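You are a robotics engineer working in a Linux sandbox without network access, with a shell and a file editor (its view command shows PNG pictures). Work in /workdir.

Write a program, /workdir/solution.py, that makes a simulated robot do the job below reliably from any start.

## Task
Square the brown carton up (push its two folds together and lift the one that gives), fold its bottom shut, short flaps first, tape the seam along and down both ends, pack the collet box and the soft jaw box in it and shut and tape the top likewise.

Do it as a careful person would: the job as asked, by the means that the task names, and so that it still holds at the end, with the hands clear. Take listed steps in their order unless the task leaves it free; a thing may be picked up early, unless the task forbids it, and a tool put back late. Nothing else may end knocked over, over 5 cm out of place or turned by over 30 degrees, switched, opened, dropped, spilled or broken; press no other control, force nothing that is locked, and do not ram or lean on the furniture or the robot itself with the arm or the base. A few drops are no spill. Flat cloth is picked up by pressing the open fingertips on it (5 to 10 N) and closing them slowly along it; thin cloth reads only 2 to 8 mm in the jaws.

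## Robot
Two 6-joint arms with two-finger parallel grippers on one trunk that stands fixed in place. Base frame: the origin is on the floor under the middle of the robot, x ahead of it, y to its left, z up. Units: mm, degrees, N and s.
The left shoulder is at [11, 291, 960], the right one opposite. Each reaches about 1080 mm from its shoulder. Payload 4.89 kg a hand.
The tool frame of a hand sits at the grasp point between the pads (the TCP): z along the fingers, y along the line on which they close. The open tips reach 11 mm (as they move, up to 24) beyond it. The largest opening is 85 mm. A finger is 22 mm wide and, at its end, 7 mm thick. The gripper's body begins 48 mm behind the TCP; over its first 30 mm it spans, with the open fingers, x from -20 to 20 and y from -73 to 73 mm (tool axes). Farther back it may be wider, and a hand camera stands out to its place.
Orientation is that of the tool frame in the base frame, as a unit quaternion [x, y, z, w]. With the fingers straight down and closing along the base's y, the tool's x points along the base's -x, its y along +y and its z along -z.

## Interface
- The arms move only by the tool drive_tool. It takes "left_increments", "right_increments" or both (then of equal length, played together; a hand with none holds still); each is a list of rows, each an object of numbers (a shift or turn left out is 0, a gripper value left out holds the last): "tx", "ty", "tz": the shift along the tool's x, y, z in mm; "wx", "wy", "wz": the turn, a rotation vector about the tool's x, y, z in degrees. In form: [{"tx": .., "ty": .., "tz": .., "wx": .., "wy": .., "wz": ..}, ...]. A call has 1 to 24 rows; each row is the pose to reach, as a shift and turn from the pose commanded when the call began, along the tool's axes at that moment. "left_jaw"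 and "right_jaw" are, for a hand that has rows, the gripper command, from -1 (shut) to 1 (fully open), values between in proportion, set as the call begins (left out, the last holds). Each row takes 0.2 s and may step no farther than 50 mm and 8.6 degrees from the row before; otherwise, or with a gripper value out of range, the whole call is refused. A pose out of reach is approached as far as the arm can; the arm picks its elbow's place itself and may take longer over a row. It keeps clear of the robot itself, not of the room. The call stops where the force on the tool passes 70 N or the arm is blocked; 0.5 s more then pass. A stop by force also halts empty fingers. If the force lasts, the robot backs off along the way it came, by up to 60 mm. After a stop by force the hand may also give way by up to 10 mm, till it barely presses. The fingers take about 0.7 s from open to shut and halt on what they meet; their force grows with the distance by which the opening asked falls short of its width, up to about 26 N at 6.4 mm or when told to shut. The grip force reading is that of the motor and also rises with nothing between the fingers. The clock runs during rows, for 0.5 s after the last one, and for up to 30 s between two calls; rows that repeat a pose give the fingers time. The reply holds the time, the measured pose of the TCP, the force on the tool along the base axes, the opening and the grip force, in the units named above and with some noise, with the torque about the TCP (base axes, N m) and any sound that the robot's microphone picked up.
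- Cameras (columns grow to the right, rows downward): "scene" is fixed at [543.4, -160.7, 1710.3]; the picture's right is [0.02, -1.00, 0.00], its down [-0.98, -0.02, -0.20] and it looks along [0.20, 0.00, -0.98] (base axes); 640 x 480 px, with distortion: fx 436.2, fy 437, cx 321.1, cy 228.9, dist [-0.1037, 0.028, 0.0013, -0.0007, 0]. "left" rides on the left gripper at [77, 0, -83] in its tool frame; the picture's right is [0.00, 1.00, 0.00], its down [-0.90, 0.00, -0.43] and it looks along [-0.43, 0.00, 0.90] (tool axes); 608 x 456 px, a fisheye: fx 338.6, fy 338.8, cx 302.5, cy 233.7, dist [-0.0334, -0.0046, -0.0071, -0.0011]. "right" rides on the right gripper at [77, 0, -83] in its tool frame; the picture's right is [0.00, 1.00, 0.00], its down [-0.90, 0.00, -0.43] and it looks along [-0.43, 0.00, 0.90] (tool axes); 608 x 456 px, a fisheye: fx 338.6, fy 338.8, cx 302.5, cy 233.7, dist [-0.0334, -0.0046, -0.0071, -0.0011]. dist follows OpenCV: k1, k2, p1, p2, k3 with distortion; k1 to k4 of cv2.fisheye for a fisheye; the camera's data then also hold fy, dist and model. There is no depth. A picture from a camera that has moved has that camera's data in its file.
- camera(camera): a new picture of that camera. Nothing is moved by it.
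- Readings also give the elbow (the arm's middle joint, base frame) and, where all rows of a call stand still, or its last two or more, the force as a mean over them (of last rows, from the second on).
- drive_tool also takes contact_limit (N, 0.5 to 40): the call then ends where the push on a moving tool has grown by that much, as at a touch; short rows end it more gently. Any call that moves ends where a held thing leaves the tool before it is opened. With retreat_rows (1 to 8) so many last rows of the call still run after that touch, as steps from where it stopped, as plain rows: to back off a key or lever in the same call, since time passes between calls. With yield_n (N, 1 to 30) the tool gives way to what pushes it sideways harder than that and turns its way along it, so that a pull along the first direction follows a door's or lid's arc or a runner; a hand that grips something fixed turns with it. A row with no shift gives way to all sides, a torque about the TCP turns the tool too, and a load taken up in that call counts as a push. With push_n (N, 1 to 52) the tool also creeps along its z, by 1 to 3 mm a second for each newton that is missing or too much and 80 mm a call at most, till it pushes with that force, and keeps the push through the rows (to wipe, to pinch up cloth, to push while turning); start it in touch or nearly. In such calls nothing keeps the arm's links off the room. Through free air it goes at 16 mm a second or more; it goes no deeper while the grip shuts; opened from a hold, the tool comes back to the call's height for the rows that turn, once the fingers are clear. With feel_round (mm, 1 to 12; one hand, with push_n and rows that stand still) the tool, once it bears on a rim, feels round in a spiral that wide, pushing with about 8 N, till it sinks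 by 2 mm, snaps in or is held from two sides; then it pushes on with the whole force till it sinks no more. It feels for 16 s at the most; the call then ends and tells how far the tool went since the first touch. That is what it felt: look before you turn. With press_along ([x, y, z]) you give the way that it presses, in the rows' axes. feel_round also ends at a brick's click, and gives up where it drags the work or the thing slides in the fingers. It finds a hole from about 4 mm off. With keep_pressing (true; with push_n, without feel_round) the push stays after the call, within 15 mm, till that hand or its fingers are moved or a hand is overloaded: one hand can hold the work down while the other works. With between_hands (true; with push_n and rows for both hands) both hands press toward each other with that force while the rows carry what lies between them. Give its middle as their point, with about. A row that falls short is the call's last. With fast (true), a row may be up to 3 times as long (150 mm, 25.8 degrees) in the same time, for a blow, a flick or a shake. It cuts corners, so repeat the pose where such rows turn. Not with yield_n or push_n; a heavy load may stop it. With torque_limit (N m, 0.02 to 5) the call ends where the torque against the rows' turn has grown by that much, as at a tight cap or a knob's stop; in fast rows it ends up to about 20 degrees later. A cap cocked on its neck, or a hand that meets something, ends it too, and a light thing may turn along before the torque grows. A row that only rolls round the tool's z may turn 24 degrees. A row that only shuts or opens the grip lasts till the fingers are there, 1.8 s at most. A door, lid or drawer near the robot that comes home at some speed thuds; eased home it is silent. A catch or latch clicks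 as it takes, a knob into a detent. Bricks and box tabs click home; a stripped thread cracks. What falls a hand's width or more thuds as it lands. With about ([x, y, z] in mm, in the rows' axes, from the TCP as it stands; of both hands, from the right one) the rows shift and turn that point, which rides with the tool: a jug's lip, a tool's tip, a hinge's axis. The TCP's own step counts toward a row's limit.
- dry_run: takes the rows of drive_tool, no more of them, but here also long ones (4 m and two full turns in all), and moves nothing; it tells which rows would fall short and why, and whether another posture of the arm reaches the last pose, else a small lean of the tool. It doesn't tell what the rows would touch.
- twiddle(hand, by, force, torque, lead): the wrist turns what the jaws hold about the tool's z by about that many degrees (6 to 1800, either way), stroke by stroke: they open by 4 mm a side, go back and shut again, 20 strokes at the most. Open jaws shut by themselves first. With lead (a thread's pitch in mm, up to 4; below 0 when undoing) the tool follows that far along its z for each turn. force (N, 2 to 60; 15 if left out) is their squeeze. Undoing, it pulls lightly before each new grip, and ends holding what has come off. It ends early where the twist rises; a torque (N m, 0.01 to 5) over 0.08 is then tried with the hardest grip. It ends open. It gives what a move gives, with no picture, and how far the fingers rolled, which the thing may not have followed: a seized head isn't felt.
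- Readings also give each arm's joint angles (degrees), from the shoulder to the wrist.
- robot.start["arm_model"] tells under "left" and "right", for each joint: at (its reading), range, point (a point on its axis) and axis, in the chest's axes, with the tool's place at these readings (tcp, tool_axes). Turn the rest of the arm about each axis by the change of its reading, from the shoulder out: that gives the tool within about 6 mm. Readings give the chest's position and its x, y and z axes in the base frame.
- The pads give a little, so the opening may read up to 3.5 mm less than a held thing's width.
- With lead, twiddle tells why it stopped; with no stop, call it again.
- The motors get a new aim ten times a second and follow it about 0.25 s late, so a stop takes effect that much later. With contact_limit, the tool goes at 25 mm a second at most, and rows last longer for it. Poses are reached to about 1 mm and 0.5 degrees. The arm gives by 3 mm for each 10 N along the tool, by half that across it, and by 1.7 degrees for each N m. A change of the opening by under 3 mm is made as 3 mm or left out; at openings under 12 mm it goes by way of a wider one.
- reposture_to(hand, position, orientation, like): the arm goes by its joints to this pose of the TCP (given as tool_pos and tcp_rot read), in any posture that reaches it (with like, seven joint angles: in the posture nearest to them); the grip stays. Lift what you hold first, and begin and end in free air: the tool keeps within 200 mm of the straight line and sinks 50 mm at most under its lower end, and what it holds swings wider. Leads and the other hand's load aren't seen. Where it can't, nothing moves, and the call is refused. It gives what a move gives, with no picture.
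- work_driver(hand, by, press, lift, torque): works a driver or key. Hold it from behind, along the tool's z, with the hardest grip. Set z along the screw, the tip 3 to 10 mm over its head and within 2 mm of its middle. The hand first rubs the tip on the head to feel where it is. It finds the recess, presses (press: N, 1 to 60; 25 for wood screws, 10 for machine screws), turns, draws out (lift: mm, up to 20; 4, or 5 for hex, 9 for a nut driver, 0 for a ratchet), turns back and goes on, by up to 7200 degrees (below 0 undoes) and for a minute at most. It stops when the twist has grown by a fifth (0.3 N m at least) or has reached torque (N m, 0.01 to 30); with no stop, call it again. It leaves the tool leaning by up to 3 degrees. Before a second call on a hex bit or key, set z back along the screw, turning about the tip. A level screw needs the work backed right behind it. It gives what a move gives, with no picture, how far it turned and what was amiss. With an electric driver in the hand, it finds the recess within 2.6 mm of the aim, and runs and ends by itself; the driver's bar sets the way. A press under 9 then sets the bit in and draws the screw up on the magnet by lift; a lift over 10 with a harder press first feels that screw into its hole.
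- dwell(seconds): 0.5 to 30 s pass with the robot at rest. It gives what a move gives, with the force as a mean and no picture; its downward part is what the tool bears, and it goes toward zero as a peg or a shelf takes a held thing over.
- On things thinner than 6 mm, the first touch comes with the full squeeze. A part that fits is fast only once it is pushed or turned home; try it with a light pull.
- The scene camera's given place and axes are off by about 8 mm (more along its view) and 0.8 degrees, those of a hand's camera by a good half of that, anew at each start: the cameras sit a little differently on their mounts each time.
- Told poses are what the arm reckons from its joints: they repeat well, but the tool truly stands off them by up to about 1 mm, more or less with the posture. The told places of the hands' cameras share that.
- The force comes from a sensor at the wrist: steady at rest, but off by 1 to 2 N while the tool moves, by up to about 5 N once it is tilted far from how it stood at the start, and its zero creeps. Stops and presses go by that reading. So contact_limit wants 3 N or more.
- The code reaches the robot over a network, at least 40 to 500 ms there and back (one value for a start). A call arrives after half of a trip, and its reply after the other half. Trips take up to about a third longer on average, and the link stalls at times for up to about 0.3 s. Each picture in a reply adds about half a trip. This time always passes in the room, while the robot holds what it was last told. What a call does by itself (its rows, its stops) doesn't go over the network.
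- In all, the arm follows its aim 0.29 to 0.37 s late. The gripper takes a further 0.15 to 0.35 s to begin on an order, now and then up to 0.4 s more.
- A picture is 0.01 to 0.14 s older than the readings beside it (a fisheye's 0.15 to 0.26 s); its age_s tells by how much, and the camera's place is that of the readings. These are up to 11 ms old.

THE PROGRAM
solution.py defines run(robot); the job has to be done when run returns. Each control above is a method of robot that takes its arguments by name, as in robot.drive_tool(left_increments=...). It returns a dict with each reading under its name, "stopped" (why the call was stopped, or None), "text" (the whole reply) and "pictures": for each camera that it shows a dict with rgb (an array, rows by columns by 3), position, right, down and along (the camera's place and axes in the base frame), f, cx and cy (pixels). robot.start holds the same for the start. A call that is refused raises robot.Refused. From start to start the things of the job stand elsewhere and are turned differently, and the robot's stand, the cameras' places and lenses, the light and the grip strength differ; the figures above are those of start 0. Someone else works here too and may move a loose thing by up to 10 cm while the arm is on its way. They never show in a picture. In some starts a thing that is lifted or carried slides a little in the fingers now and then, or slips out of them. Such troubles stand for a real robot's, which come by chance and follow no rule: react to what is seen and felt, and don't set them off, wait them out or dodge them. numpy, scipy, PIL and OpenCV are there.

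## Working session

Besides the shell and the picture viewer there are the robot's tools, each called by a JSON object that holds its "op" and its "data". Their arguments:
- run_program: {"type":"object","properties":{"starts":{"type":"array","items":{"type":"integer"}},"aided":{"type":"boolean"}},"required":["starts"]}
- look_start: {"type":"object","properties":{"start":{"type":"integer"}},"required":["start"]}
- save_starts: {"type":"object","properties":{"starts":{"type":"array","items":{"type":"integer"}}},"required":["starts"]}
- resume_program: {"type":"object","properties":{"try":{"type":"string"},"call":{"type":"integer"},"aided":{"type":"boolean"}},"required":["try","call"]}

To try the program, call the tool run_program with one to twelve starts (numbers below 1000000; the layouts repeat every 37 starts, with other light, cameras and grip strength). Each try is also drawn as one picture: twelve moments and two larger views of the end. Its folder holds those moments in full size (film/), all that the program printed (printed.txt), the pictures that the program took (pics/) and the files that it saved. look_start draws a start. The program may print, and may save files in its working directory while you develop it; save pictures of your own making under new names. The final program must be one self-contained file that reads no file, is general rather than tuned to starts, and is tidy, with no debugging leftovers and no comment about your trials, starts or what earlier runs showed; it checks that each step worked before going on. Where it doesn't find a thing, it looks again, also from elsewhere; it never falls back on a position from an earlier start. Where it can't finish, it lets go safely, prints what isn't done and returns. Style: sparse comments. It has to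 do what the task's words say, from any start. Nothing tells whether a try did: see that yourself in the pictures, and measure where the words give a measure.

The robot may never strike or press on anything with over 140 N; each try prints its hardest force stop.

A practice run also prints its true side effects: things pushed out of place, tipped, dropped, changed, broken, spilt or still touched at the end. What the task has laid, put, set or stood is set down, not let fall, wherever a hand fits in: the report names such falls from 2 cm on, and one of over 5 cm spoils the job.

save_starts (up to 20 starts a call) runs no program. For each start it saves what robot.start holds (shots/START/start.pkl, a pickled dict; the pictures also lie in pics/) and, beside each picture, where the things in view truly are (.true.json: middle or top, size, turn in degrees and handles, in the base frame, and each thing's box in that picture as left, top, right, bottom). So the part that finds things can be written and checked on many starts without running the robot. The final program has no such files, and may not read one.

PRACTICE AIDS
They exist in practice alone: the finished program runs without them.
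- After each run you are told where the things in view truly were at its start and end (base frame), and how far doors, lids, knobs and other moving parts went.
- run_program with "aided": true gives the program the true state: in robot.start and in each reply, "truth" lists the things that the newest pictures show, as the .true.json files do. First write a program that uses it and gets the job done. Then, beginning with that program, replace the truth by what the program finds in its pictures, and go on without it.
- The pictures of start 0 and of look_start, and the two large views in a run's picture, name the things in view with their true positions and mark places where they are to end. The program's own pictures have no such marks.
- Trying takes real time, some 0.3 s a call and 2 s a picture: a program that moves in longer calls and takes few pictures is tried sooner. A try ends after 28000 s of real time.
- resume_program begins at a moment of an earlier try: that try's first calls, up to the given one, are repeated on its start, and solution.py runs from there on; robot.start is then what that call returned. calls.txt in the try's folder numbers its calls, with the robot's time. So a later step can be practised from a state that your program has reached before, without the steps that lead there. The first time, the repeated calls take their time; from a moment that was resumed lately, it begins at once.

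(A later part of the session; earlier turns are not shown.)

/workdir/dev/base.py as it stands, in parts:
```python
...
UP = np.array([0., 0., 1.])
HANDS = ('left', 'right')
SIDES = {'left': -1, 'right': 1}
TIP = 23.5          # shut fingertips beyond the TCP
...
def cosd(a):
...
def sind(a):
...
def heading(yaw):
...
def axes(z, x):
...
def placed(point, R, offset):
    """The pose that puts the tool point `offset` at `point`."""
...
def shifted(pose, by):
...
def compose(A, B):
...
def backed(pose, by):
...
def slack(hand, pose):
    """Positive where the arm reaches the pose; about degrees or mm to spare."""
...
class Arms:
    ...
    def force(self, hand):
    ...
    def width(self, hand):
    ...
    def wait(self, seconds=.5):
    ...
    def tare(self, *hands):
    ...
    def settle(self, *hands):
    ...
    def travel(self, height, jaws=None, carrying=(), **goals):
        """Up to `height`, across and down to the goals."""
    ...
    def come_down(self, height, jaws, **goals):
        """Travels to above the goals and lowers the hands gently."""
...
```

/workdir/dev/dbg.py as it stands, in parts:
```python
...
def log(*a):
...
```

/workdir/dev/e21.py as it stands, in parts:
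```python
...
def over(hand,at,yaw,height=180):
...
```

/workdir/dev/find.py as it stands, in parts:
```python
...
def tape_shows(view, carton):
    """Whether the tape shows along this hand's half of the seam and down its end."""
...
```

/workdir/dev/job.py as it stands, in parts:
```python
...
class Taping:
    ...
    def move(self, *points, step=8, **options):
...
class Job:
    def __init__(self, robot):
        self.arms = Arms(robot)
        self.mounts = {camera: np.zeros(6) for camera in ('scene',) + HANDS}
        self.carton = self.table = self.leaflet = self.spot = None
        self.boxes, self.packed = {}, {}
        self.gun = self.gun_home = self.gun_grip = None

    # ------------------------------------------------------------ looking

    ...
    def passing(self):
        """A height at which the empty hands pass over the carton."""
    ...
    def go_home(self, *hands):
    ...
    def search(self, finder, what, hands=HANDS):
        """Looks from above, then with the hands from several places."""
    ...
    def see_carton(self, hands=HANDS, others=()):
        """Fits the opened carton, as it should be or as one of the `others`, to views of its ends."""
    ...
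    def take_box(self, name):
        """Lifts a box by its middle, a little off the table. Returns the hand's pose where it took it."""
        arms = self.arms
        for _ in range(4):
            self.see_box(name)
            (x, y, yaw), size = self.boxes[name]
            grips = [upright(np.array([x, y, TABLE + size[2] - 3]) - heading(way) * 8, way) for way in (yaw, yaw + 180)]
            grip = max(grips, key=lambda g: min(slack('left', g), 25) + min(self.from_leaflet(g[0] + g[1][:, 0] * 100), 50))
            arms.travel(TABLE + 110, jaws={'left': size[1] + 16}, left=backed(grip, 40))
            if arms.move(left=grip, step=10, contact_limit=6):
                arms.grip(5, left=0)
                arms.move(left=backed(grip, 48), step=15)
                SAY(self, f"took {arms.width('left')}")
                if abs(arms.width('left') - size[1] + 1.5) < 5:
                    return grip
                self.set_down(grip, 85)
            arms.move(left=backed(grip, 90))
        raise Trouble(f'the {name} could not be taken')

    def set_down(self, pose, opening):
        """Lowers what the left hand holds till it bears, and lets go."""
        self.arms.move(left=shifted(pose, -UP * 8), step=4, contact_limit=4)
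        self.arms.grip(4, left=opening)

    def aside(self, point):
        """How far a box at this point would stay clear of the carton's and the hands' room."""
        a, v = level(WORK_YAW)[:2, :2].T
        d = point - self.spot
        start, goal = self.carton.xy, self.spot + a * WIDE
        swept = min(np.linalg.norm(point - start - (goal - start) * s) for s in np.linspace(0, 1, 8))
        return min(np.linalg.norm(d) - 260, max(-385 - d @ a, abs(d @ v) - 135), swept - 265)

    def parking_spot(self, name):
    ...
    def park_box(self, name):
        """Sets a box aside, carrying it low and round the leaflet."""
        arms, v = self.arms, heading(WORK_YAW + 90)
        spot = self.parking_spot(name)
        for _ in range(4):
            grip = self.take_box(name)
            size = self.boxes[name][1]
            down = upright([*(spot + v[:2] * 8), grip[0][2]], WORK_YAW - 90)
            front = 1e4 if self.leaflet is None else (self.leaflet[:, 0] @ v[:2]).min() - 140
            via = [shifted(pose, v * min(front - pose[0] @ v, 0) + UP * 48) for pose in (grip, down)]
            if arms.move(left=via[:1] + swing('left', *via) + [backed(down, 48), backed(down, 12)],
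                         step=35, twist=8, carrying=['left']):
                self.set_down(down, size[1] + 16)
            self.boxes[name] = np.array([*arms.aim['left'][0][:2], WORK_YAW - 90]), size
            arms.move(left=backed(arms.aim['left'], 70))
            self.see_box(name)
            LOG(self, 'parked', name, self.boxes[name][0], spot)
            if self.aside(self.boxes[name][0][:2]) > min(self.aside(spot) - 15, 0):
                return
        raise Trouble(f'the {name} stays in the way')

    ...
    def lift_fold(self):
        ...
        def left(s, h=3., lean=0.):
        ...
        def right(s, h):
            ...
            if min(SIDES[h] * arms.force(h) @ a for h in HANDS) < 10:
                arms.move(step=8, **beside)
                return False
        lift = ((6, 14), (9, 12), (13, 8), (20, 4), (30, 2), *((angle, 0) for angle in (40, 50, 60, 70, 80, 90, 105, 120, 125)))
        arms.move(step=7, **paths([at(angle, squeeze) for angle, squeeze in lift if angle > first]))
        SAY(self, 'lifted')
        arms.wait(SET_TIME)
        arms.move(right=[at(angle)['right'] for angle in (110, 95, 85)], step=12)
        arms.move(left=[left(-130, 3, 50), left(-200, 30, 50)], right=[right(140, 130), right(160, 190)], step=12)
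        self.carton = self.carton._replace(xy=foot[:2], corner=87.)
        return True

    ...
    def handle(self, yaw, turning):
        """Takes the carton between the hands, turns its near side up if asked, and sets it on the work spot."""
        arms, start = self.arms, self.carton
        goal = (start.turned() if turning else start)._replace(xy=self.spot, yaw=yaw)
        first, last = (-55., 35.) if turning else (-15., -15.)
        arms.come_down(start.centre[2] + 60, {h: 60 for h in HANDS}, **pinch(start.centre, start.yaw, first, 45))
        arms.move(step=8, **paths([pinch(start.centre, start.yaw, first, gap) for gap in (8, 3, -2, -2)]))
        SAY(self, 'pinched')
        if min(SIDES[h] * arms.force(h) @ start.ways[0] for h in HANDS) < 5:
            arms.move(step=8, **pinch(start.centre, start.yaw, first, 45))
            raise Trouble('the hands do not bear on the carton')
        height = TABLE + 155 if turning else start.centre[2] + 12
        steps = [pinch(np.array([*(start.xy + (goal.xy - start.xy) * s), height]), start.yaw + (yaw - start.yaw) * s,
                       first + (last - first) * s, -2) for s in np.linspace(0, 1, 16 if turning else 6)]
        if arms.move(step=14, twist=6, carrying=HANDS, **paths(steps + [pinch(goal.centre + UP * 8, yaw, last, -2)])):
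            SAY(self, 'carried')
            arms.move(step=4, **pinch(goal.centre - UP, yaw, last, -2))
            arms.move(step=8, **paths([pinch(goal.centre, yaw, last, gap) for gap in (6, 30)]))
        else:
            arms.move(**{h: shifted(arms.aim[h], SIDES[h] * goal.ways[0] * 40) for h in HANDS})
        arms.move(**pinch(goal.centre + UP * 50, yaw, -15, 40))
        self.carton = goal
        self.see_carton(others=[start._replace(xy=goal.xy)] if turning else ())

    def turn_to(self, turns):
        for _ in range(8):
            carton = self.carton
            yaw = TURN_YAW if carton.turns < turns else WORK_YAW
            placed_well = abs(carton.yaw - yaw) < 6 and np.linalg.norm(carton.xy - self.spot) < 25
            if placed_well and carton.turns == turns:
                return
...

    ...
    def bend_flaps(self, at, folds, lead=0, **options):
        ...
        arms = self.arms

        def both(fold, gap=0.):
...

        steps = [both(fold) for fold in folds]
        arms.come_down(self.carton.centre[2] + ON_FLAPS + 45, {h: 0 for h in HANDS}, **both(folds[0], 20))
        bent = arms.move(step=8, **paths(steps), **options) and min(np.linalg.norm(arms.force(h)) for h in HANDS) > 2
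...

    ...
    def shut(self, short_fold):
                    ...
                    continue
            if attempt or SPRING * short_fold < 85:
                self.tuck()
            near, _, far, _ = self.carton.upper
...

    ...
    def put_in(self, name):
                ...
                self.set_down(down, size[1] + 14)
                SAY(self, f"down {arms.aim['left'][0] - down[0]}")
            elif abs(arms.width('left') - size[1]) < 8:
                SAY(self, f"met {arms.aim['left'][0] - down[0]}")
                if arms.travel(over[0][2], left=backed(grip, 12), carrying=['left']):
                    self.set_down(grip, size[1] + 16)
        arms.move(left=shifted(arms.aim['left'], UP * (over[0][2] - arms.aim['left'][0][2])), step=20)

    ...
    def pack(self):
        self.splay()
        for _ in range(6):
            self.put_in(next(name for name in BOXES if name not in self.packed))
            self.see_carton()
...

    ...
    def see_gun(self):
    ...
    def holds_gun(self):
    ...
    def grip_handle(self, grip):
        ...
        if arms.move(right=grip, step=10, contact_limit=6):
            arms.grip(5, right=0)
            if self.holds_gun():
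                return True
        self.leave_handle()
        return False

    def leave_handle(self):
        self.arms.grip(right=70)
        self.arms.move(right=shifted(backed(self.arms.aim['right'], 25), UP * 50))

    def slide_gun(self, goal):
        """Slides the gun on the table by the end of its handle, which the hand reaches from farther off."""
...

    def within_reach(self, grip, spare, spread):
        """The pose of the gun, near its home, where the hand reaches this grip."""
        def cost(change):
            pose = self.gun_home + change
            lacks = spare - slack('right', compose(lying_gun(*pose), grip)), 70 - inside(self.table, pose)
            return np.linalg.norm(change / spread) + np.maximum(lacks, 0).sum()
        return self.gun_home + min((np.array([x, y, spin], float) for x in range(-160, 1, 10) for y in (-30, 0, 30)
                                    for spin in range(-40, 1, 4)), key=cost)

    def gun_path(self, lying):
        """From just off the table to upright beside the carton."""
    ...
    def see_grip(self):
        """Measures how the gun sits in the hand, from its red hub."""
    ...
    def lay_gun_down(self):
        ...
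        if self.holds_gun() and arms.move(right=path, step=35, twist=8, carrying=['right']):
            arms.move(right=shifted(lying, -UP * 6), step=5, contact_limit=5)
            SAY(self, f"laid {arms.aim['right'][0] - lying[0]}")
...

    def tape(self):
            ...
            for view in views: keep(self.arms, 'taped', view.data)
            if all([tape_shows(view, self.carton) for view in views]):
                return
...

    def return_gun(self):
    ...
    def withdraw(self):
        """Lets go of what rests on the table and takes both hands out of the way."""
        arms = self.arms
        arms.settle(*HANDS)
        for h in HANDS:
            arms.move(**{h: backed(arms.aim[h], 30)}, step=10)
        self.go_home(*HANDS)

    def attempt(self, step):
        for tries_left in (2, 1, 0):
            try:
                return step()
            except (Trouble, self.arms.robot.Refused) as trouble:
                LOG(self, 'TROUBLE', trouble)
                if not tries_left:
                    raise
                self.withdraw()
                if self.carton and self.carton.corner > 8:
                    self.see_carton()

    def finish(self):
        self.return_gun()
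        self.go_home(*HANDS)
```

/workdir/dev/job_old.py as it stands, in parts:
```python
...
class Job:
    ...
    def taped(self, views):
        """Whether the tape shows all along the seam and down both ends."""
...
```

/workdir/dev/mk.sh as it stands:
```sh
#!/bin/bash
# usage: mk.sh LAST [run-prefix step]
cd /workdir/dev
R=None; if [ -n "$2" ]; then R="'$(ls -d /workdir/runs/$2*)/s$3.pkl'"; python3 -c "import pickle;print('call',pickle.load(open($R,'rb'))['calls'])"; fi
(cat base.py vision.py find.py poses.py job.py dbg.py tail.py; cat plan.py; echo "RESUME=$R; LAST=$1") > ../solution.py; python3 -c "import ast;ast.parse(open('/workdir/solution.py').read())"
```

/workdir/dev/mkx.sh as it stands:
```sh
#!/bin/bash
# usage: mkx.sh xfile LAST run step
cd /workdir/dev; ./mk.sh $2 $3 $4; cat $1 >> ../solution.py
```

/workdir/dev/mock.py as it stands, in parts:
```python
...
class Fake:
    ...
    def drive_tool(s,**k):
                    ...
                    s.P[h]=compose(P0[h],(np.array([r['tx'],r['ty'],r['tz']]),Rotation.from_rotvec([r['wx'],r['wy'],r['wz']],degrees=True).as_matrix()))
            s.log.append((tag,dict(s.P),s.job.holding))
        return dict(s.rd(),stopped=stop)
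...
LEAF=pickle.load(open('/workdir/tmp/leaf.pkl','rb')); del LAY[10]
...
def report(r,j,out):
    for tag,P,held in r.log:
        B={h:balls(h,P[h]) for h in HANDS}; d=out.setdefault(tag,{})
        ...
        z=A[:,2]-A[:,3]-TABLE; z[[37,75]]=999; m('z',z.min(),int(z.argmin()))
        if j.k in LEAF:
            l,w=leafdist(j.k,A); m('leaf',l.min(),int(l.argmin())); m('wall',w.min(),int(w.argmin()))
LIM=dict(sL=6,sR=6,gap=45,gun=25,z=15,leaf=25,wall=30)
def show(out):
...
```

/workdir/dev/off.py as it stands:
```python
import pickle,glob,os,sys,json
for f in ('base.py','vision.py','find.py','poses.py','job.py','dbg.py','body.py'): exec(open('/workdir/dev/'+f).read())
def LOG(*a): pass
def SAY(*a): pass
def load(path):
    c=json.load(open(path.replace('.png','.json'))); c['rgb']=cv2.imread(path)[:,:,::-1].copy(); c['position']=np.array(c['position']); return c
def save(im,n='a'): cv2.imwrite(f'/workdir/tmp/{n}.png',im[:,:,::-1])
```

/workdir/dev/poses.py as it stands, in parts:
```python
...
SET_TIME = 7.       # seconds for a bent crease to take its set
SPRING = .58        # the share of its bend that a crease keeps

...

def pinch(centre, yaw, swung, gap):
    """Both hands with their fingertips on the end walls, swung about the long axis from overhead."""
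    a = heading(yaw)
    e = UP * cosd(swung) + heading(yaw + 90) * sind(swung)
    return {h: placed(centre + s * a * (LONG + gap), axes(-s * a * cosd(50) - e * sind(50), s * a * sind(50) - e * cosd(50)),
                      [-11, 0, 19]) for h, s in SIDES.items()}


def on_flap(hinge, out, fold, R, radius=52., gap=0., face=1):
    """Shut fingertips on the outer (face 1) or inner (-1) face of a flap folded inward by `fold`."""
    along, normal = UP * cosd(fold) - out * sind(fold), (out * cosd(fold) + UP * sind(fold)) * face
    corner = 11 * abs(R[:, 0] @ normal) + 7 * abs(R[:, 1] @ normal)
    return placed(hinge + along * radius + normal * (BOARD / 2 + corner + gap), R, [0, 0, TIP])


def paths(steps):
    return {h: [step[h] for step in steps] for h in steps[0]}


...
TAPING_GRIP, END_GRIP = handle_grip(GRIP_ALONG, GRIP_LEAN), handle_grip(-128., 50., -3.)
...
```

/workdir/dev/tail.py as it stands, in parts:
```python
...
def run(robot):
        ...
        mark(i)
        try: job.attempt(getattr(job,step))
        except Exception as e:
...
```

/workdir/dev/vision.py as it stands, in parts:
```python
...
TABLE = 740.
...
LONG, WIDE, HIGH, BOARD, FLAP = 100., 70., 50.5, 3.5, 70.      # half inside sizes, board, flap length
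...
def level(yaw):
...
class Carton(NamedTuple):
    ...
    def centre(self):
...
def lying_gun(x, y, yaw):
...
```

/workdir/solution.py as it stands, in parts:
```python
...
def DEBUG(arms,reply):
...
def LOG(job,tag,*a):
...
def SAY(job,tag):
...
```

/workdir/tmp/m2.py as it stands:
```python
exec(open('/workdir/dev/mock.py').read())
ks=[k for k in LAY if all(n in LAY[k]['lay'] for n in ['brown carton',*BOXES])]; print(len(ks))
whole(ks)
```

View /workdir/runs/043_start103/film.png

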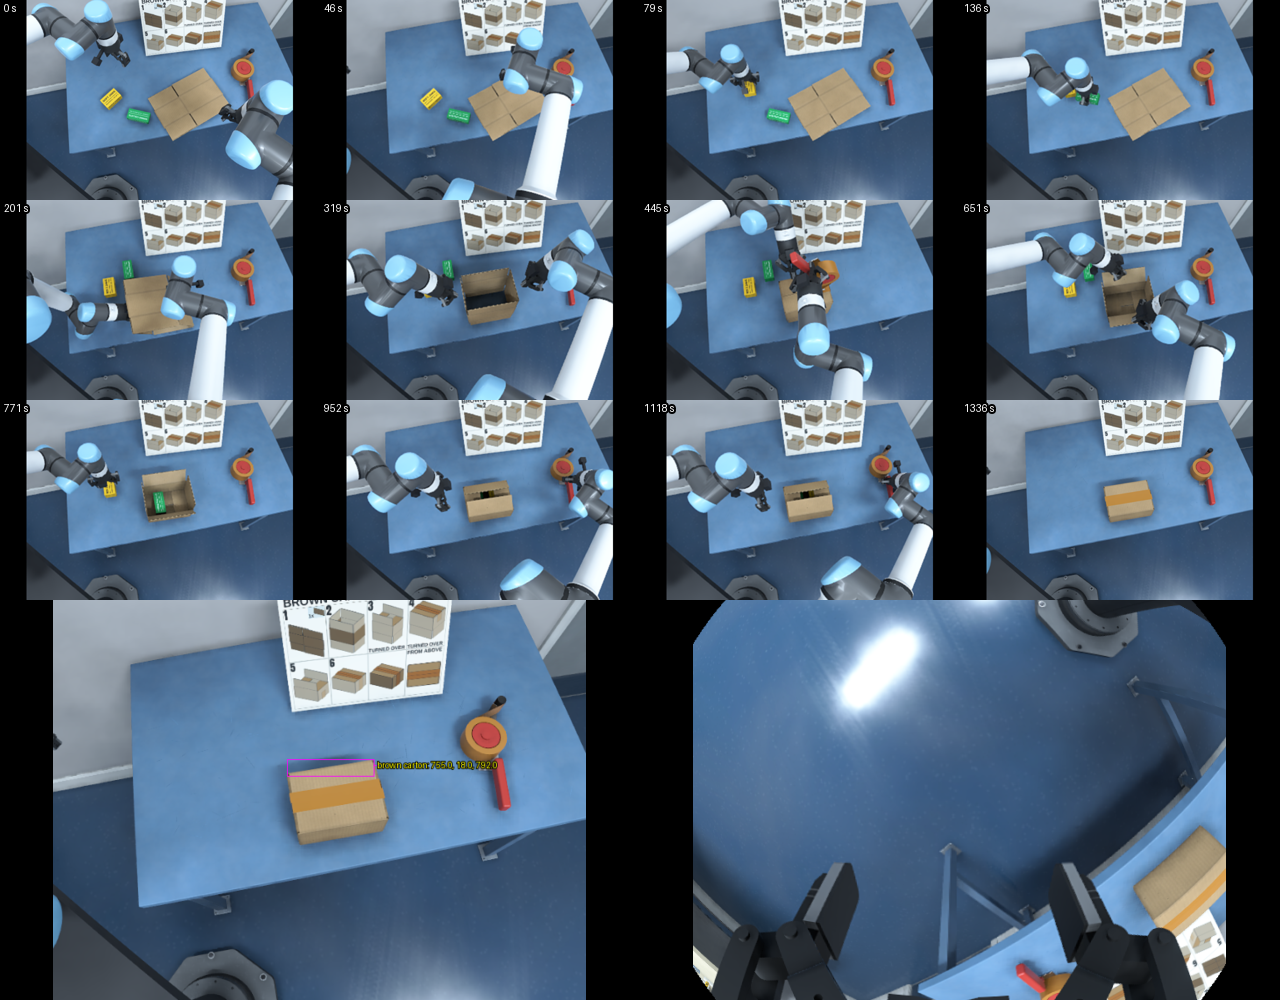

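```bash
cd /workdir
python3 - <<'E'
import re
p=open('dev/poses.py').read()
old=p[p.index("def pinch("):p.index("def paths(")]
new='''def pinch(centre, yaw, swung, gap):
    """Fingertips on both end walls. The open right hand is swung about the long axis; the shut left one is a pivot."""
    poses = {}
    for h, angle, tip in (('left', CARRY_SWING, TIP), ('right', swung, 19)):
        out, e = SIDES[h] * heading(yaw), UP * cosd(angle) + heading(yaw + 90) * sind(angle)
        poses[h] = placed(centre + out * (LONG + gap), axes(-out * cosd(50) - e * sind(50), out), [-11, 0, tip])
    return poses


def on_flap(hinge, out, fold, R, radius=52., gap=0., face=1):
    """Shut fingertips on the outer (face 1) or inner (-1) face of a flap folded inward by `fold`."""
    along, normal = UP * cosd(fold) - out * sind(fold), (out * cosd(fold) + UP * sind(fold)) * face
    corner = 11 * abs(R[:, 0] @ normal) + 7 * abs(R[:, 1] @ normal)
    away = np.maximum(normal, [-1, -1, 0])
    return placed(hinge + along * radius + normal * (BOARD / 2 + corner) + away * gap, R, [0, 0, TIP])


'''
p=p.replace(old,new).replace("SPRING = .58 ","CARRY_SWING = -15.\nSPRING = .58 ")
open('dev/poses.py','w').write(p)
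s=open('dev/job.py').read()
s=s.replace("if turning else (-15., -15.)","if turning else (CARRY_SWING, CARRY_SWING)")
s=s.replace("arms.come_down(start.centre[2] + 60, {h: 60 for h in HANDS},","arms.come_down(start.centre[2] + 60, {'left': 0, 'right': 60},")
s=s.replace("pinch(goal.centre + UP * 50, yaw, -15, 40)","pinch(goal.centre + UP * 50, yaw, CARRY_SWING, 40)")
s=s.replace("**both(folds[0], 20))","**both(folds[0], 22))")
s=s.replace("            if attempt or SPRING * short_fold < 85:\n","            if self.carton.upper[2] < 20 and (attempt or SPRING * short_fold < 85):\n")
s=s.replace("arms.move(right=shifted(lying, -UP * 6), step=5, contact_limit=5)","arms.move(right=shifted(lying, -UP * 3), step=5, contact_limit=12)")
open('dev/job.py','w').write(s)
m=open('dev/mock.py').read()
m=m.replace("s.log.append((tag,dict(s.P),s.job.holding))","s.log.append((tag,dict(s.P),s.job.holding,{n:b for n,b in s.job.boxes.items() if n not in s.job.packed}))")
m=m.replace("for tag,P,held in r.log:","for tag,P,held,boxes in r.log:")
m=m.replace("        if j.k in LEAF:","""        if 'box' not in tag and 'put_in' not in tag and 'see_inside' not in tag and not tag.startswith('pack/see'):
            for (x,y,yaw),size in boxes.values():
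                q=np.abs((A[:,:3]-[x,y,TABLE+size[2]/2])@level(yaw))-size/2; e=np.linalg.norm(np.maximum(q,0),axis=1)-A[:,3]; m('box',e.min(),int(e.argmin()))
        if j.k in LEAF:""").replace("LIM=dict(","LIM=dict(box=25,")
open('dev/mock.py','w').write(m)
E
python3 - <<'E'
exec(open('/workdir/dev/off.py').read())
a=heading(-72); 
for s in (-1,1):
  e=UP*cosd(-15)+heading(18)*sind(-15)
  print(np.abs(axes(-s*a*cosd(50)-e*sind(50), s*a*sind(50)-e*cosd(50))-axes(-s*a*cosd(50)-e*sind(50), s*a)).max())
E
time python3 tmp/m2.py
```

```text
6.938893903907228e-17
5.551115123125783e-17
34
358 870
calibrate/view_from {'sL': (5, 24, None)}
calibrate/go_home {'sL': (5, 27, None)}
square/lift_fold {'z': (2, 0, 33), 'box': (-9, 30, 33)}
square/see_carton/end_views {'box': (24, 30, 33)}
fold_bottom/shut/bend_flaps {'gap': (4, 0, (34, 34))}
tape/take_gun/see_gun/view_from {'sR': (5, 15, None)}
tape/up_right_end {'gap': (33, 0, (31, 35))}
tape/along_seam {'gap': (13, 0, (34, 35)), 'gun': (22, 0, (3, 34))}
tape/down_left_end/bear_on_end {'gap': (27, 36, (11, 28))}
tape/down_left_end {'gap': (23, 36, (11, 28))}
tape/lay_gun_down {'z': (-10, 35, 80)}
tape/expect/see_carton/end_views {'sR': (5, 13, None)}
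turn_over/turn_to/handle {'box': (18, 23, 33)}
pack/splay/bend_flaps {'gap': (31, 36, (36, 36))}
pack/splay/expect/see_carton/end_views {'gap': (39, 36, (36, 36))}
pack/put_in/take_box {'leaf': (7, 27, 35)}
pack/put_in {'leaf': (17, 27, 35)}
fold_top/shut/bend_flaps {'gap': (4, 0, (34, 34))}
fold_top/shut/tuck {'gap': (36, 36, (37, 35))}
finish/return_gun/see_gun/view_from {'sR': (3, 31, None)}
finish/go_home {'sR': (5, 15, None)}
real	2m42.785s
user	2m42.630s
sys	0m0.304s
```

```bash
cd /workdir; python3 - <<'E'
s=open('dev/job.py').read()
s=s.replace("left=[left(-130, 3, 50), left(-200, 30, 50)], right=[right(140, 130), right(160, 190)]","left=[left(-115, 3, 50), left(-200, 90, 50)], right=[right(140, 130), right(160, 190)]")
open('dev/job.py','w').write(s)
E
cat > dev/x5.py <<'E'

def cycles(self):
    arms=self.arms
    for n in range(9):
        mode=('A','slow','fast')[n%3]
        for _ in range(3):
            self.see_gun()
            if self.gun_home is None: self.gun_home=self.gun
            grip = compose(lying_gun(*self.gun), TAPING_GRIP)
            if slack('right', grip) >= 10: break
            self.slide_gun(self.within_reach(TAPING_GRIP, 25, [50, 50, 30]))
        arms.travel(TABLE + 130, jaws={'right': 70}, right=shifted(grip, UP * 50)); arms.tare('right')
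        t0=np.array(arms.read['right_wrist_torque'])
        if not self.grip_handle(grip): log('no grip'); continue
        self.gun_grip=TAPING_GRIP
        gf=arms.read['right_gripper_force']; path=self.gun_path(grip)
        opts={'A':dict(step=35,twist=8),'slow':dict(step=15,twist=4),'fast':dict(step=60,twist=16,fast=True)}[mode]
        if mode=='fast': path=path[:1]+path[2:-1:2]+path[-1:]
        if n==1:
            arms.move(right=path[0],**opts); arms.wait(); 
            log('torque',(np.array(arms.read['right_wrist_torque'])-t0)@lying_gun(*self.gun)[1]*100,'force',arms.force('right'))
        ok=arms.move(right=path,carrying=['right'],**opts)
        arms.wait()
        if ok: self.see_grip()
        log('CYCLE',mode,ok,'gf',gf,'w',arms.width('right'),'lean',round(np.degrees(np.arcsin(self.gun_grip[1][0,2])),1),'x',round(self.gun_grip[0][0],1))
        self.lay_gun_down()
Job.make_room=cycles
E
cd dev; ./mkx.sh x5.py 2
```

```text
(no output)
```

{"op": "run_program", "data": {"starts": [103,110,100,60], "aided": true}}

```text
start 103: the program ran to its end; ended at 540 s after 194 calls; force stops 0; side effects: none; picture: runs/044_start103/film.png
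truly, at the start (base frame, mm): brown carton middle [709.0, -82.0, 742.0], turned -26.0 degrees; collet box middle [575.0, 49.0, 758.0], turned 111.0 degrees; brown carton inside top [689.0, -122.0, 813.0], turned -26.0 degrees; soft jaw box middle [568.0, 212.0, 760.0], turned -10.0 degrees; brown carton left top flap middle [718.0, 5.0, 748.0], turned to 0.0 degrees (shut 90.0, open 0.0); brown carton back bottom flap middle [797.0, -221.0, 751.0], turned to 0.0 degrees (shut 90.0, open 0.0); brown carton front top flap middle [747.0, -4.0, 742.0], turned to 0.0 degrees (shut 90.0, open 0.0); brown carton front bottom flap middle [671.0, -159.0, 742.0], turned to 0.0 degrees (shut 90.0, open 0.0); brown carton left bottom flap middle [646.0, -143.0, 748.0], turned to 0.0 degrees (shut 90.0, open 0.0); brown carton left wall middle [682.0, -69.0, 748.0], turned to 2.0 degrees (shut 90.0, open 0.0); brown carton back wall middle [835.0, -143.0, 751.0], turned to 178.0 degrees (shut 90.0, open 0.0); brown carton back top flap middle [873.0, -66.0, 751.0], turned to 0.0 degrees (shut 90.0, open 0.0); leaflet middle [1081.0, 126.0, 873.0], turned -48.0 degrees
truly, at the end (base frame, mm): collet box middle [575.0, 49.0, 758.0], turned 111.0 degrees; brown carton inside top [689.0, -122.0, 813.0], turned -26.0 degrees; soft jaw box middle [568.0, 212.0, 760.0], turned -10.0 degrees; red tape gun middle [1062.0, -257.0, 769.0], turned 40.0 degrees; brown carton right bottom flap middle [825.0, -231.0, 744.0], turned to -0.0 degrees (shut 90.0, open 0.0); brown carton right wall middle [862.0, -157.0, 744.0], turned to 2.0 degrees (shut 90.0, open 0.0); brown carton back bottom flap middle [797.0, -221.0, 751.0], turned to 0.0 degrees (shut 90.0, open 0.0); brown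 carton back wall middle [835.0, -143.0, 751.0], turned to 178.0 degrees (shut 90.0, open 0.0); brown carton right top flap middle [898.0, -83.0, 744.0], turned to -0.0 degrees (shut 90.0, open 0.0); brown carton back top flap middle [873.0, -66.0, 751.0], turned to 0.0 degrees (shut 90.0, open 0.0); brown carton front bottom flap middle [671.0, -159.0, 742.0], turned to 0.0 degrees (shut 90.0, open 0.0); brown carton front top flap middle [747.0, -4.0, 742.0], turned to 0.0 degrees (shut 90.0, open 0.0); leaflet middle [1081.0, 126.0, 873.0], turned -48.0 degrees; brown carton left bottom flap middle [646.0, -143.0, 748.0], turned to 0.0 degrees (shut 90.0, open 0.0); brown carton left wall middle [682.0, -69.0, 748.0], turned to 2.0 degrees (shut 90.0, open 0.0)
truly, parts that move: brown carton left top flap turns from 90 (shut) to 0 (open) degrees: 0 at the start, 0 to 0 on the way, 0 at the end; brown carton back bottom flap turns from 90 (shut) to 0 (open) degrees: 0 at the start, 0 to 0 on the way, 0 at the end; brown carton front top flap turns from 90 (shut) to 0 (open) degrees: 0 at the start, 0 to 0 on the way, 0 at the end; brown carton front bottom flap turns from 90 (shut) to 0 (open) degrees: 0 at the start, 0 to 0 on the way, 0 at the end; brown carton left bottom flap turns from 90 (shut) to 0 (open) degrees: 0 at the start, 0 to 0 on the way, 0 at the end; brown carton left wall turns from 90 (shut) to 0 (open) degrees: 2 at the start, 2 to 2 on the way, 2 at the end; brown carton back wall turns from 90 (shut) to 0 (open) degrees: 178 at the start, 178 to 178 on the way, 178 at the end; brown carton back top flap turns from 90 (shut) to 0 (open) degrees: 0 at the start, 0 to 0 on the way, 0 at the end
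all done

start 110: the program ran to its end; ended at 532 s after 205 calls; force stops 0; side effects: none; picture: runs/044_start110/film.png
truly, at the start (base frame, mm): brown carton middle [755.0, -54.0, 742.0], turned -24.0 degrees; collet box middle [604.0, 108.0, 758.0], turned 41.0 degrees; brown carton inside top [737.0, -94.0, 813.0], turned -24.0 degrees; soft jaw box middle [715.0, 205.0, 760.0], turned -174.0 degrees; brown carton left bottom flap middle [694.0, -117.0, 748.0], turned to 0.0 degrees (shut 90.0, open 0.0); brown carton front bottom flap middle [720.0, -132.0, 742.0], turned to 0.0 degrees (shut 90.0, open 0.0); brown carton left wall middle [728.0, -41.0, 748.0], turned to 2.0 degrees (shut 90.0, open 0.0); brown carton left top flap middle [762.0, 34.0, 748.0], turned to 0.0 degrees (shut 90.0, open 0.0); brown carton back bottom flap middle [848.0, -190.0, 751.0], turned to 0.0 degrees (shut 90.0, open 0.0); brown carton front top flap middle [791.0, 25.0, 742.0], turned to 0.0 degrees (shut 90.0, open 0.0)
truly, at the end (base frame, mm): collet box middle [604.0, 108.0, 758.0], turned 41.0 degrees; brown carton inside top [737.0, -94.0, 813.0], turned -24.0 degrees; soft jaw box middle [715.0, 205.0, 760.0], turned -174.0 degrees; red tape gun middle [1061.0, -258.0, 769.0], turned 38.0 degrees; brown carton right bottom flap middle [877.0, -199.0, 744.0], turned to -0.0 degrees (shut 90.0, open 0.0); brown carton back bottom flap middle [848.0, -190.0, 751.0], turned to 0.0 degrees (shut 90.0, open 0.0); brown carton right wall middle [911.0, -124.0, 744.0], turned to 2.0 degrees (shut 90.0, open 0.0); brown carton back wall middle [883.0, -111.0, 751.0], turned to 178.0 degrees (shut 90.0, open 0.0); brown carton right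 top flap middle [944.0, -48.0, 744.0], turned to -0.0 degrees (shut 90.0, open 0.0); brown carton back top flap middle [918.0, -32.0, 751.0], turned to 0.0 degrees (shut 90.0, open 0.0); brown carton front bottom flap middle [720.0, -132.0, 742.0], turned to 0.0 degrees (shut 90.0, open 0.0); brown carton left bottom flap middle [694.0, -117.0, 748.0], turned to 0.0 degrees (shut 90.0, open 0.0); brown carton left wall middle [728.0, -41.0, 748.0], turned to 2.0 degrees (shut 90.0, open 0.0); brown carton front top flap middle [791.0, 25.0, 742.0], turned to 0.0 degrees (shut 90.0, open 0.0); brown carton left top flap middle [762.0, 34.0, 748.0], turned to 0.0 degrees (shut 90.0, open 0.0)
truly, parts that move: brown carton left bottom flap turns from 90 (shut) to 0 (open) degrees: 0 at the start, 0 to 0 on the way, 0 at the end; brown carton front bottom flap turns from 90 (shut) to 0 (open) degrees: 0 at the start, 0 to 0 on the way, 0 at the end; brown carton left wall turns from 90 (shut) to 0 (open) degrees: 2 at the start, 2 to 2 on the way, 2 at the end; brown carton left top flap turns from 90 (shut) to 0 (open) degrees: 0 at the start, 0 to 0 on the way, 0 at the end; brown carton back bottom flap turns from 90 (shut) to 0 (open) degrees: 0 at the start, 0 to 0 on the way, 0 at the end; brown carton front top flap turns from 90 (shut) to 0 (open) degrees: 0 at the start, 0 to 0 on the way, 0 at the end; brown carton back wall turns from 90 (shut) to 0 (open) degrees: 178 at the start, 178 to 178 on the way, 178 at the end; brown carton back top flap turns from 90 (shut) to 0 (open) degrees: 0 at the start, 0 to 0 on the way, 0 at the end
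all done

start 100: the program ran to its end; ended at 541 s after 207 calls; force stops 0; side effects: none; picture: runs/044_start100/film.png
truly, at the start (base frame, mm): brown carton middle [718.0, -202.0, 742.0], turned -45.0 degrees; collet box middle [470.0, -45.0, 758.0], turned 3.0 degrees; brown carton inside top [686.0, -233.0, 813.0], turned -45.0 degrees; soft jaw box middle [636.0, 85.0, 760.0], turned 75.0 degrees; brown carton left bottom flap middle [638.0, -239.0, 748.0], turned to 0.0 degrees (shut 90.0, open 0.0); brown carton front bottom flap middle [657.0, -263.0, 742.0], turned to 0.0 degrees (shut 90.0, open 0.0); brown carton back bottom flap middle [756.0, -362.0, 751.0], turned to 0.0 degrees (shut 90.0, open 0.0); brown carton left top flap middle [755.0, -122.0, 748.0], turned to 0.0 degrees (shut 90.0, open 0.0); brown carton left wall middle [696.0, -180.0, 748.0], turned to 2.0 degrees (shut 90.0, open 0.0)
truly, at the end (base frame, mm): brown carton middle [718.0, -202.0, 742.0], turned -45.0 degrees; collet box middle [470.0, -45.0, 758.0], turned 3.0 degrees; brown carton inside top [686.0, -233.0, 813.0], turned -45.0 degrees; soft jaw box middle [636.0, 85.0, 760.0], turned 75.0 degrees; red tape gun middle [1013.0, -442.0, 769.0], turned 54.0 degrees; brown carton right wall middle [838.0, -322.0, 744.0], turned to 2.0 degrees (shut 90.0, open 0.0); brown carton right bottom flap middle [780.0, -380.0, 744.0], turned to -0.0 degrees (shut 90.0, open 0.0); brown carton right top flap middle [896.0, -263.0, 744.0], turned to -0.0 degrees (shut 90.0, open 0.0); brown carton back wall middle [817.0, -300.0, 751.0], turned to 178.0 degrees (shut 90.0, open 0.0); brown carton back bottom flap middle [756.0, -362.0, 751.0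], turned to 0.0 degrees (shut 90.0, open 0.0); brown carton back top flap middle [878.0, -239.0, 751.0], turned to 0.0 degrees (shut 90.0, open 0.0); brown carton front bottom flap middle [657.0, -263.0, 742.0], turned to 0.0 degrees (shut 90.0, open 0.0); brown carton front top flap middle [779.0, -140.0, 742.0], turned to 0.0 degrees (shut 90.0, open 0.0); brown carton left wall middle [696.0, -180.0, 748.0], turned to 2.0 degrees (shut 90.0, open 0.0); brown carton left bottom flap middle [638.0, -239.0, 748.0], turned to 0.0 degrees (shut 90.0, open 0.0)
truly, parts that move: brown carton left bottom flap turns from 90 (shut) to 0 (open) degrees: 0 at the start, 0 to 0 on the way, 0 at the end; brown carton front bottom flap turns from 90 (shut) to 0 (open) degrees: 0 at the start, 0 to 0 on the way, 0 at the end; brown carton back bottom flap turns from 90 (shut) to 0 (open) degrees: 0 at the start, 0 to 0 on the way, 0 at the end; brown carton left top flap turns from 90 (shut) to 0 (open) degrees: 0 at the start, 0 to 0 on the way, 0 at the end; brown carton left wall turns from 90 (shut) to 0 (open) degrees: 2 at the start, 2 to 2 on the way, 2 at the end; brown carton front top flap turns from 90 (shut) to 0 (open) degrees: 0 at the start, 0 to 0 on the way, 0 at the end; brown carton back wall turns from 90 (shut) to 0 (open) degrees: 178 at the start, 178 to 178 on the way, 178 at the end; brown carton back top flap turns from 90 (shut) to 0 (open) degrees: 0 at the start, 0 to 0 on the way, 0 at the end
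all done

start 60: the program ran to its end; ended at 516 s after 216 calls; force stops 0; side effects: none; picture: runs/044_start60/film.png
truly, at the start (base frame, mm): brown carton middle [691.0, -64.0, 742.0], turned -49.0 degrees; collet box middle [563.0, 67.0, 758.0], turned 111.0 degrees; brown carton inside top [658.0, -93.0, 813.0], turned -49.0 degrees; soft jaw box middle [600.0, 187.0, 760.0], turned 109.0 degrees; brown carton back bottom flap middle [719.0, -226.0, 751.0], turned to 0.0 degrees (shut 90.0, open 0.0); brown carton back wall middle [784.0, -169.0, 751.0], turned to 178.0 degrees (shut 90.0, open 0.0); brown carton left wall middle [672.0, -41.0, 748.0], turned to 2.0 degrees (shut 90.0, open 0.0); brown carton left top flap middle [734.0, 13.0, 748.0], turned to 0.0 degrees (shut 90.0, open 0.0); brown carton front bottom flap middle [627.0, -120.0, 742.0], turned to 0.0 degrees (shut 90.0, open 0.0); brown carton left bottom flap middle [610.0, -95.0, 748.0], turned to 0.0 degrees (shut 90.0, open 0.0); brown carton front top flap middle [756.0, -7.0, 742.0], turned to 0.0 degrees (shut 90.0, open 0.0); leaflet middle [898.0, 135.0, 873.0], turned -42.0 degrees; brown carton back top flap middle [849.0, -112.0, 751.0], turned to 0.0 degrees (shut 90.0, open 0.0)
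truly, at the end (base frame, mm): collet box middle [563.0, 67.0, 758.0], turned 111.0 degrees; brown carton inside top [658.0, -93.0, 813.0], turned -49.0 degrees; soft jaw box middle [600.0, 187.0, 760.0], turned 109.0 degrees; red tape gun middle [1065.0, -227.0, 769.0], turned 38.0 degrees; brown carton right top flap middle [866.0, -137.0, 744.0], turned to -0.0 degrees (shut 90.0, open 0.0); brown carton right wall middle [804.0, -192.0, 744.0], turned to 2.0 degrees (shut 90.0, open 0.0); brown carton back top flap middle [849.0, -112.0, 751.0], turned to 0.0 degrees (shut 90.0, open 0.0); brown carton back wall middle [784.0, -169.0, 751.0], turned to 178.0 degrees (shut 90.0, open 0.0); brown carton right bottom flap middle [741.0, -246.0, 744.0], turned to -0.0 degrees (shut 90.0, open 0.0); leaflet middle [898.0, 135.0, 873.0], turned -42.0 degrees; brown carton left top flap middle [734.0, 13.0, 748.0], turned to 0.0 degrees (shut 90.0, open 0.0); brown carton back bottom flap middle [719.0, -226.0, 751.0], turned to 0.0 degrees (shut 90.0, open 0.0); brown carton left wall middle [672.0, -41.0, 748.0], turned to 2.0 degrees (shut 90.0, open 0.0); brown carton front top flap middle [756.0, -7.0, 742.0], turned to 0.0 degrees (shut 90.0, open 0.0); brown carton left bottom flap middle [610.0, -95.0, 748.0], turned to 0.0 degrees (shut 90.0, open 0.0); brown carton front bottom flap middle [627.0, -120.0, 742.0], turned to 0.0 degrees (shut 90.0, open 0.0)
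truly, parts that move: brown carton back bottom flap turns from 90 (shut) to 0 (open) degrees: 0 at the start, 0 to 0 on the way, 0 at the end; brown carton back wall turns from 90 (shut) to 0 (open) degrees: 178 at the start, 178 to 178 on the way, 178 at the end; brown carton left wall turns from 90 (shut) to 0 (open) degrees: 2 at the start, 2 to 2 on the way, 2 at the end; brown carton left top flap turns from 90 (shut) to 0 (open) degrees: 0 at the start, 0 to 0 on the way, 0 at the end; brown carton front bottom flap turns from 90 (shut) to 0 (open) degrees: 0 at the start, 0 to 0 on the way, 0 at the end; brown carton left bottom flap turns from 90 (shut) to 0 (open) degrees: 0 at the start, 0 to 0 on the way, 0 at the end; brown carton front top flap turns from 90 (shut) to 0 (open) degrees: 0 at the start, 0 to 0 on the way, 0 at the end; brown carton back top flap turns from 90 (shut) to 0 (open) degrees: 0 at the start, 0 to 0 on the way, 0 at the end
all done
```

```bash
cd /workdir; for s in 103 110 100 60; do echo "--- $s"; grep -E "CYCLE|torque|STOP|MSG|TROUBLE|no grip" runs/044_start$s/log.txt | cut -c1-110; done
```

```text
--- 103
CYCLE A True gf 20.7 w 22.1 lean 26.1 x -42.5
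torque [-15.5 -21.6   5. ] force [-0.6  0.2 -4.5]
CYCLE slow True gf 20.6 w 22.1 lean 26.2 x -41.9
CYCLE fast True gf 20.1 w 22.1 lean 26.1 x -42.0
CYCLE A True gf 21.7 w 22.1 lean 26.2 x -41.3
CYCLE slow True gf 20.8 w 22.1 lean 42.5 x -48.6
CYCLE fast True gf 21.2 w 22.1 lean 26.8 x -41.4
CYCLE A True gf 20.8 w 22.1 lean 25.7 x -42.3
CYCLE slow True gf 20.7 w 22.1 lean 26.1 x -41.7
CYCLE fast True gf 20.8 w 22.1 lean 26.1 x -42.4
--- 110
CYCLE A True gf 24.1 w 22.0 lean 37.1 x -46.1
torque [ -5.6 -28.7   2. ] force [ 0.1  0.  -4.5]
CYCLE slow True gf 23.7 w 22.0 lean 31.2 x -44.0
CYCLE fast True gf 24.1 w 22.0 lean 30.8 x -44.3
CYCLE A True gf 24.0 w 22.0 lean 35.8 x -46.0
CYCLE slow True gf 24.3 w 22.0 lean 34.2 x -45.2
CYCLE fast True gf 23.9 w 22.0 lean 36.9 x -47.1
CYCLE A True gf 23.9 w 22.0 lean 31.5 x -44.3
CYCLE slow True gf 23.9 w 22.0 lean 36.4 x -47.0
CYCLE fast True gf 23.7 w 22.0 lean 35.1 x -46.6
--- 100
CYCLE A True gf 35.6 w 21.8 lean 25.8 x -43.2
torque [ -7.3 -25.6   3. ] force [ 0.1  0.  -4.6]
CYCLE slow True gf 36.0 w 21.8 lean 25.4 x -42.7
CYCLE fast True gf 35.8 w 21.8 lean 27.3 x -43.1
CYCLE A True gf 35.8 w 21.8 lean 25.7 x -42.0
CYCLE slow True gf 35.8 w 21.8 lean 25.7 x -42.3
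CYCLE fast True gf 35.5 w 21.8 lean 28.2 x -43.7
CYCLE A True gf 36.0 w 21.8 lean 26.4 x -42.3
CYCLE slow True gf 35.7 w 21.8 lean 25.2 x -42.0
CYCLE fast True gf 35.9 w 21.8 lean 28.0 x -43.6
--- 60
CYCLE A True gf 41.4 w 21.9 lean 24.4 x -40.7
torque [-15.6 -17.4   6. ] force [-0.8 -0.1 -4.3]
CYCLE slow True gf 42.2 w 21.9 lean 25.0 x -41.2
CYCLE fast True gf 41.5 w 21.9 lean 25.7 x -41.2
CYCLE A True gf 41.4 w 21.9 lean 25.4 x -41.2
CYCLE slow True gf 41.7 w 21.9 lean 25.1 x -41.4
CYCLE fast True gf 41.4 w 21.9 lean 29.1 x -43.2
CYCLE A True gf 42.3 w 21.9 lean 24.8 x -41.0
CYCLE slow True gf 41.6 w 21.9 lean 25.0 x -41.1
CYCLE fast True gf 42.2 w 21.9 lean 28.1 x -42.4
```

```bash
cd /workdir
python3 - <<'E'
s=open('dev/job.py').read()
def rep(a,b,n=1):
    global s
    assert s.count(a)==n,(a,s.count(a)); s=s.replace(a,b)
rep("""        self.boxes, self.packed = {}, {}
        self.gun = self.gun_home = self.gun_grip = None
""","""        self.boxes, self.packed, self.box_grip = {}, {}, None
        self.gun = self.gun_home = self.gun_grip = None
""")
rep("""                arms.grip(5, left=0)
                arms.move(left=backed(grip, 48), step=15)
""","""                arms.grip(5, left=0)
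                self.box_grip = grip
                arms.move(left=backed(grip, 48), step=15)
""")
rep("""        self.arms.grip(4, left=opening)
""","""        self.arms.grip(4, left=opening)
        self.box_grip = None

    def put_back(self):
        \"\"\"Returns a box that is still in the hand to where it was taken.\"\"\"
        grip, self.box_grip = self.box_grip, None
        if grip is not None and self.arms.width('left') > 25:
            if self.arms.travel(self.passing() + 40, left=backed(grip, 12), carrying=['left']):
                self.set_down(grip, 85)
""")
rep("""            elif abs(arms.width('left') - size[1]) < 8:
                SAY(self, f"met {arms.aim['left'][0] - down[0]}")
                if arms.travel(over[0][2], left=backed(grip, 12), carrying=['left']):
                    self.set_down(grip, size[1] + 16)
""","""        SAY(self, f"put {arms.aim['left'][0] - down[0]}")
        self.put_back()
""")
rep("""                SAY(self, f"down {arms.aim['left'][0] - down[0]}")
""","")
rep("""        grip = self.take_box(name)
        size = self.boxes[name][1]
        middle""","""        self.take_box(name)
        size = self.boxes[name][1]
        middle""")
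rep("""            arms.grip(5, right=0)
            if self.holds_gun():
                return True
""","""            arms.grip(5, right=0)
            if self.holds_gun():
                self.gun_home = self.gun if self.gun_home is None else self.gun_home
                return True
""")
rep("""        self.arms.grip(right=70)
""","""        self.gun_grip = None
        self.arms.grip(right=70)
""")
rep("""    def within_reach(self, grip, spare, spread):
        \"\"\"The pose of the gun, near its home, where the hand reaches this grip.\"\"\"
        def cost(change):
            pose = self.gun_home + change""","""    def within_reach(self, grip, spare, spread):
        \"\"\"The pose of the gun, near its home, where the hand reaches this grip.\"\"\"
        home = self.gun if self.gun_home is None else self.gun_home

        def cost(change):
            pose = home + change""")
rep("""        return self.gun_home + min((np.array([x, y, spin], float) for x in range(-160, 1, 10) for y in (-30, 0, 30)
                                    for spin in range(-40, 1, 4)), key=cost)""","""        return home + min((np.array([x, y, spin], float) for x in range(-160, 1, 10) for y in (-30, 0, 30)
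                           for spin in range(-40, 1, 4)), key=cost)""")
rep("""            if self.gun_home is None:
                self.gun_home = self.gun
""","")
rep("""        for _ in range(6):
            self.see_gun()""","""        for _ in range(8):
            self.see_gun()""")
rep("""        \"\"\"Lets go of what rests on the table and takes both hands out of the way.\"\"\"
        arms = self.arms
        arms.settle(*HANDS)
        for h in HANDS:
""","""        \"\"\"Sets down what the hands hold and takes them out of the way.\"\"\"
        arms = self.arms
        arms.settle(*HANDS)
        self.put_back()
        if self.gun_grip is not None:
            self.lay_gun_down()
        arms.grip(**{h: arms.width(h) + 12 for h in HANDS})
        for h in HANDS:
""")
rep("""    def attempt(self, step):
        for tries_left in (2, 1, 0):
            try:
                return step()
            except (Trouble, self.arms.robot.Refused) as trouble:
                LOG(self, 'TROUBLE', trouble)
                if not tries_left:
                    raise
                self.withdraw()
                if self.carton and self.carton.corner > 8:
                    self.see_carton()

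    def finish(self):
        self.return_gun()
        self.go_home(*HANDS)
""","""    def attempt(self, step):
        \"\"\"Tries a step up to three times. Returns what stood in the way, or None once it is done.\"\"\"
        failure = None
        for _ in range(3):
            try:
                if failure and self.carton and self.carton.corner > 8:
                    self.see_carton()
                return step()
            except (Trouble, self.arms.robot.Refused) as trouble:
                LOG(self, 'TROUBLE', trouble)
                failure = str(trouble)
            with suppress(Trouble, self.arms.robot.Refused):
                self.withdraw()
        return failure

    def finish(self):
        self.return_gun()
        self.go_home(*HANDS)
""")
open('dev/job.py','w').write(s)
b=open('dev/base.py').read()
b=b.replace("import re\n","import re\nfrom contextlib import suppress\n",1)
open('dev/base.py','w').write(b)
t=open('dev/tail.py').read()
t=t.replace("try: job.attempt(getattr(job,step))","try:\n            f=job.attempt(getattr(job,step))\n            if f: print('GAVE UP in',step,f); break")
open('dev/tail.py','w').write(t)
E
cat > dev/run.py <<'E'


def run(robot):
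    job = Job(robot)
    steps = [('find the things', job.survey), ('make room', job.make_room), ('square the carton', job.square),
             ('stand it bottom up', job.stand_up), ('fold the bottom', job.fold_bottom), ('tape the bottom', job.tape),
             ('turn it over', job.turn_over), ('pack the boxes', job.pack), ('fold the top', job.fold_top),
             ('tape the top', job.tape), ('put the tape gun back', job.finish)]
    for i, (_, step) in enumerate(steps):
        failure = job.attempt(step)
        if failure:
            if job.gun_home is not None and step != job.finish:
                job.attempt(job.finish)
            print(f'Stopped, since {failure}. Not done: ' + ', '.join(name for name, _ in steps[i:]) + '.')
            return
    print('The carton is packed and taped.')
E
cat > dev/final.py <<'E'
import re,ast
src=''.join(open('/workdir/dev/'+f).read() for f in ('base.py','vision.py','find.py','poses.py','job.py','run.py'))
out=[l for l in src.split('\n') if not re.match(r'\s*(for view in views: )?(DEBUG|LOG|SAY|keep)\(',l)]
src='\n'.join(out).replace("all([tape_shows(view, self.carton) for view in views])","all(tape_shows(view, self.carton) for view in views)")
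ast.parse(src); assert not re.search(r'DEBUG|LOG|SAY|truth',src)
open('/workdir/solution.py','w').write(src); print(len(out),'lines')
E
python3 dev/final.py; python3 -m pyflakes solution.py 2>&1 | head; python3 tmp/m.py "(21,30)"; cd dev; ./mk.sh 11
```

```text
1412 lines
python3.13: No module named pyflakes
355 853
square/lift_fold {'z': (2, 21, 33), 'box': (11, 30, 24)}
fold_bottom/shut/bend_flaps {'gap': (4, 21, (34, 34))}
tape/up_right_end {'gap': (33, 21, (31, 35))}
tape/along_seam {'gap': (13, 21, (34, 35)), 'gun': (22, 21, (3, 34))}
tape/lay_gun_down {'z': (-10, 21, 85)}
turn_over/turn_to/handle {'box': (23, 21, 33)}
pack/splay/bend_flaps {'gap': (31, 30, (36, 36))}
pack/splay/expect/see_carton/end_views {'gap': (39, 30, (36, 36))}
fold_top/shut/bend_flaps {'gap': (4, 21, (34, 34))}
fold_top/shut/tuck {'gap': (36, 30, (37, 35))}
```

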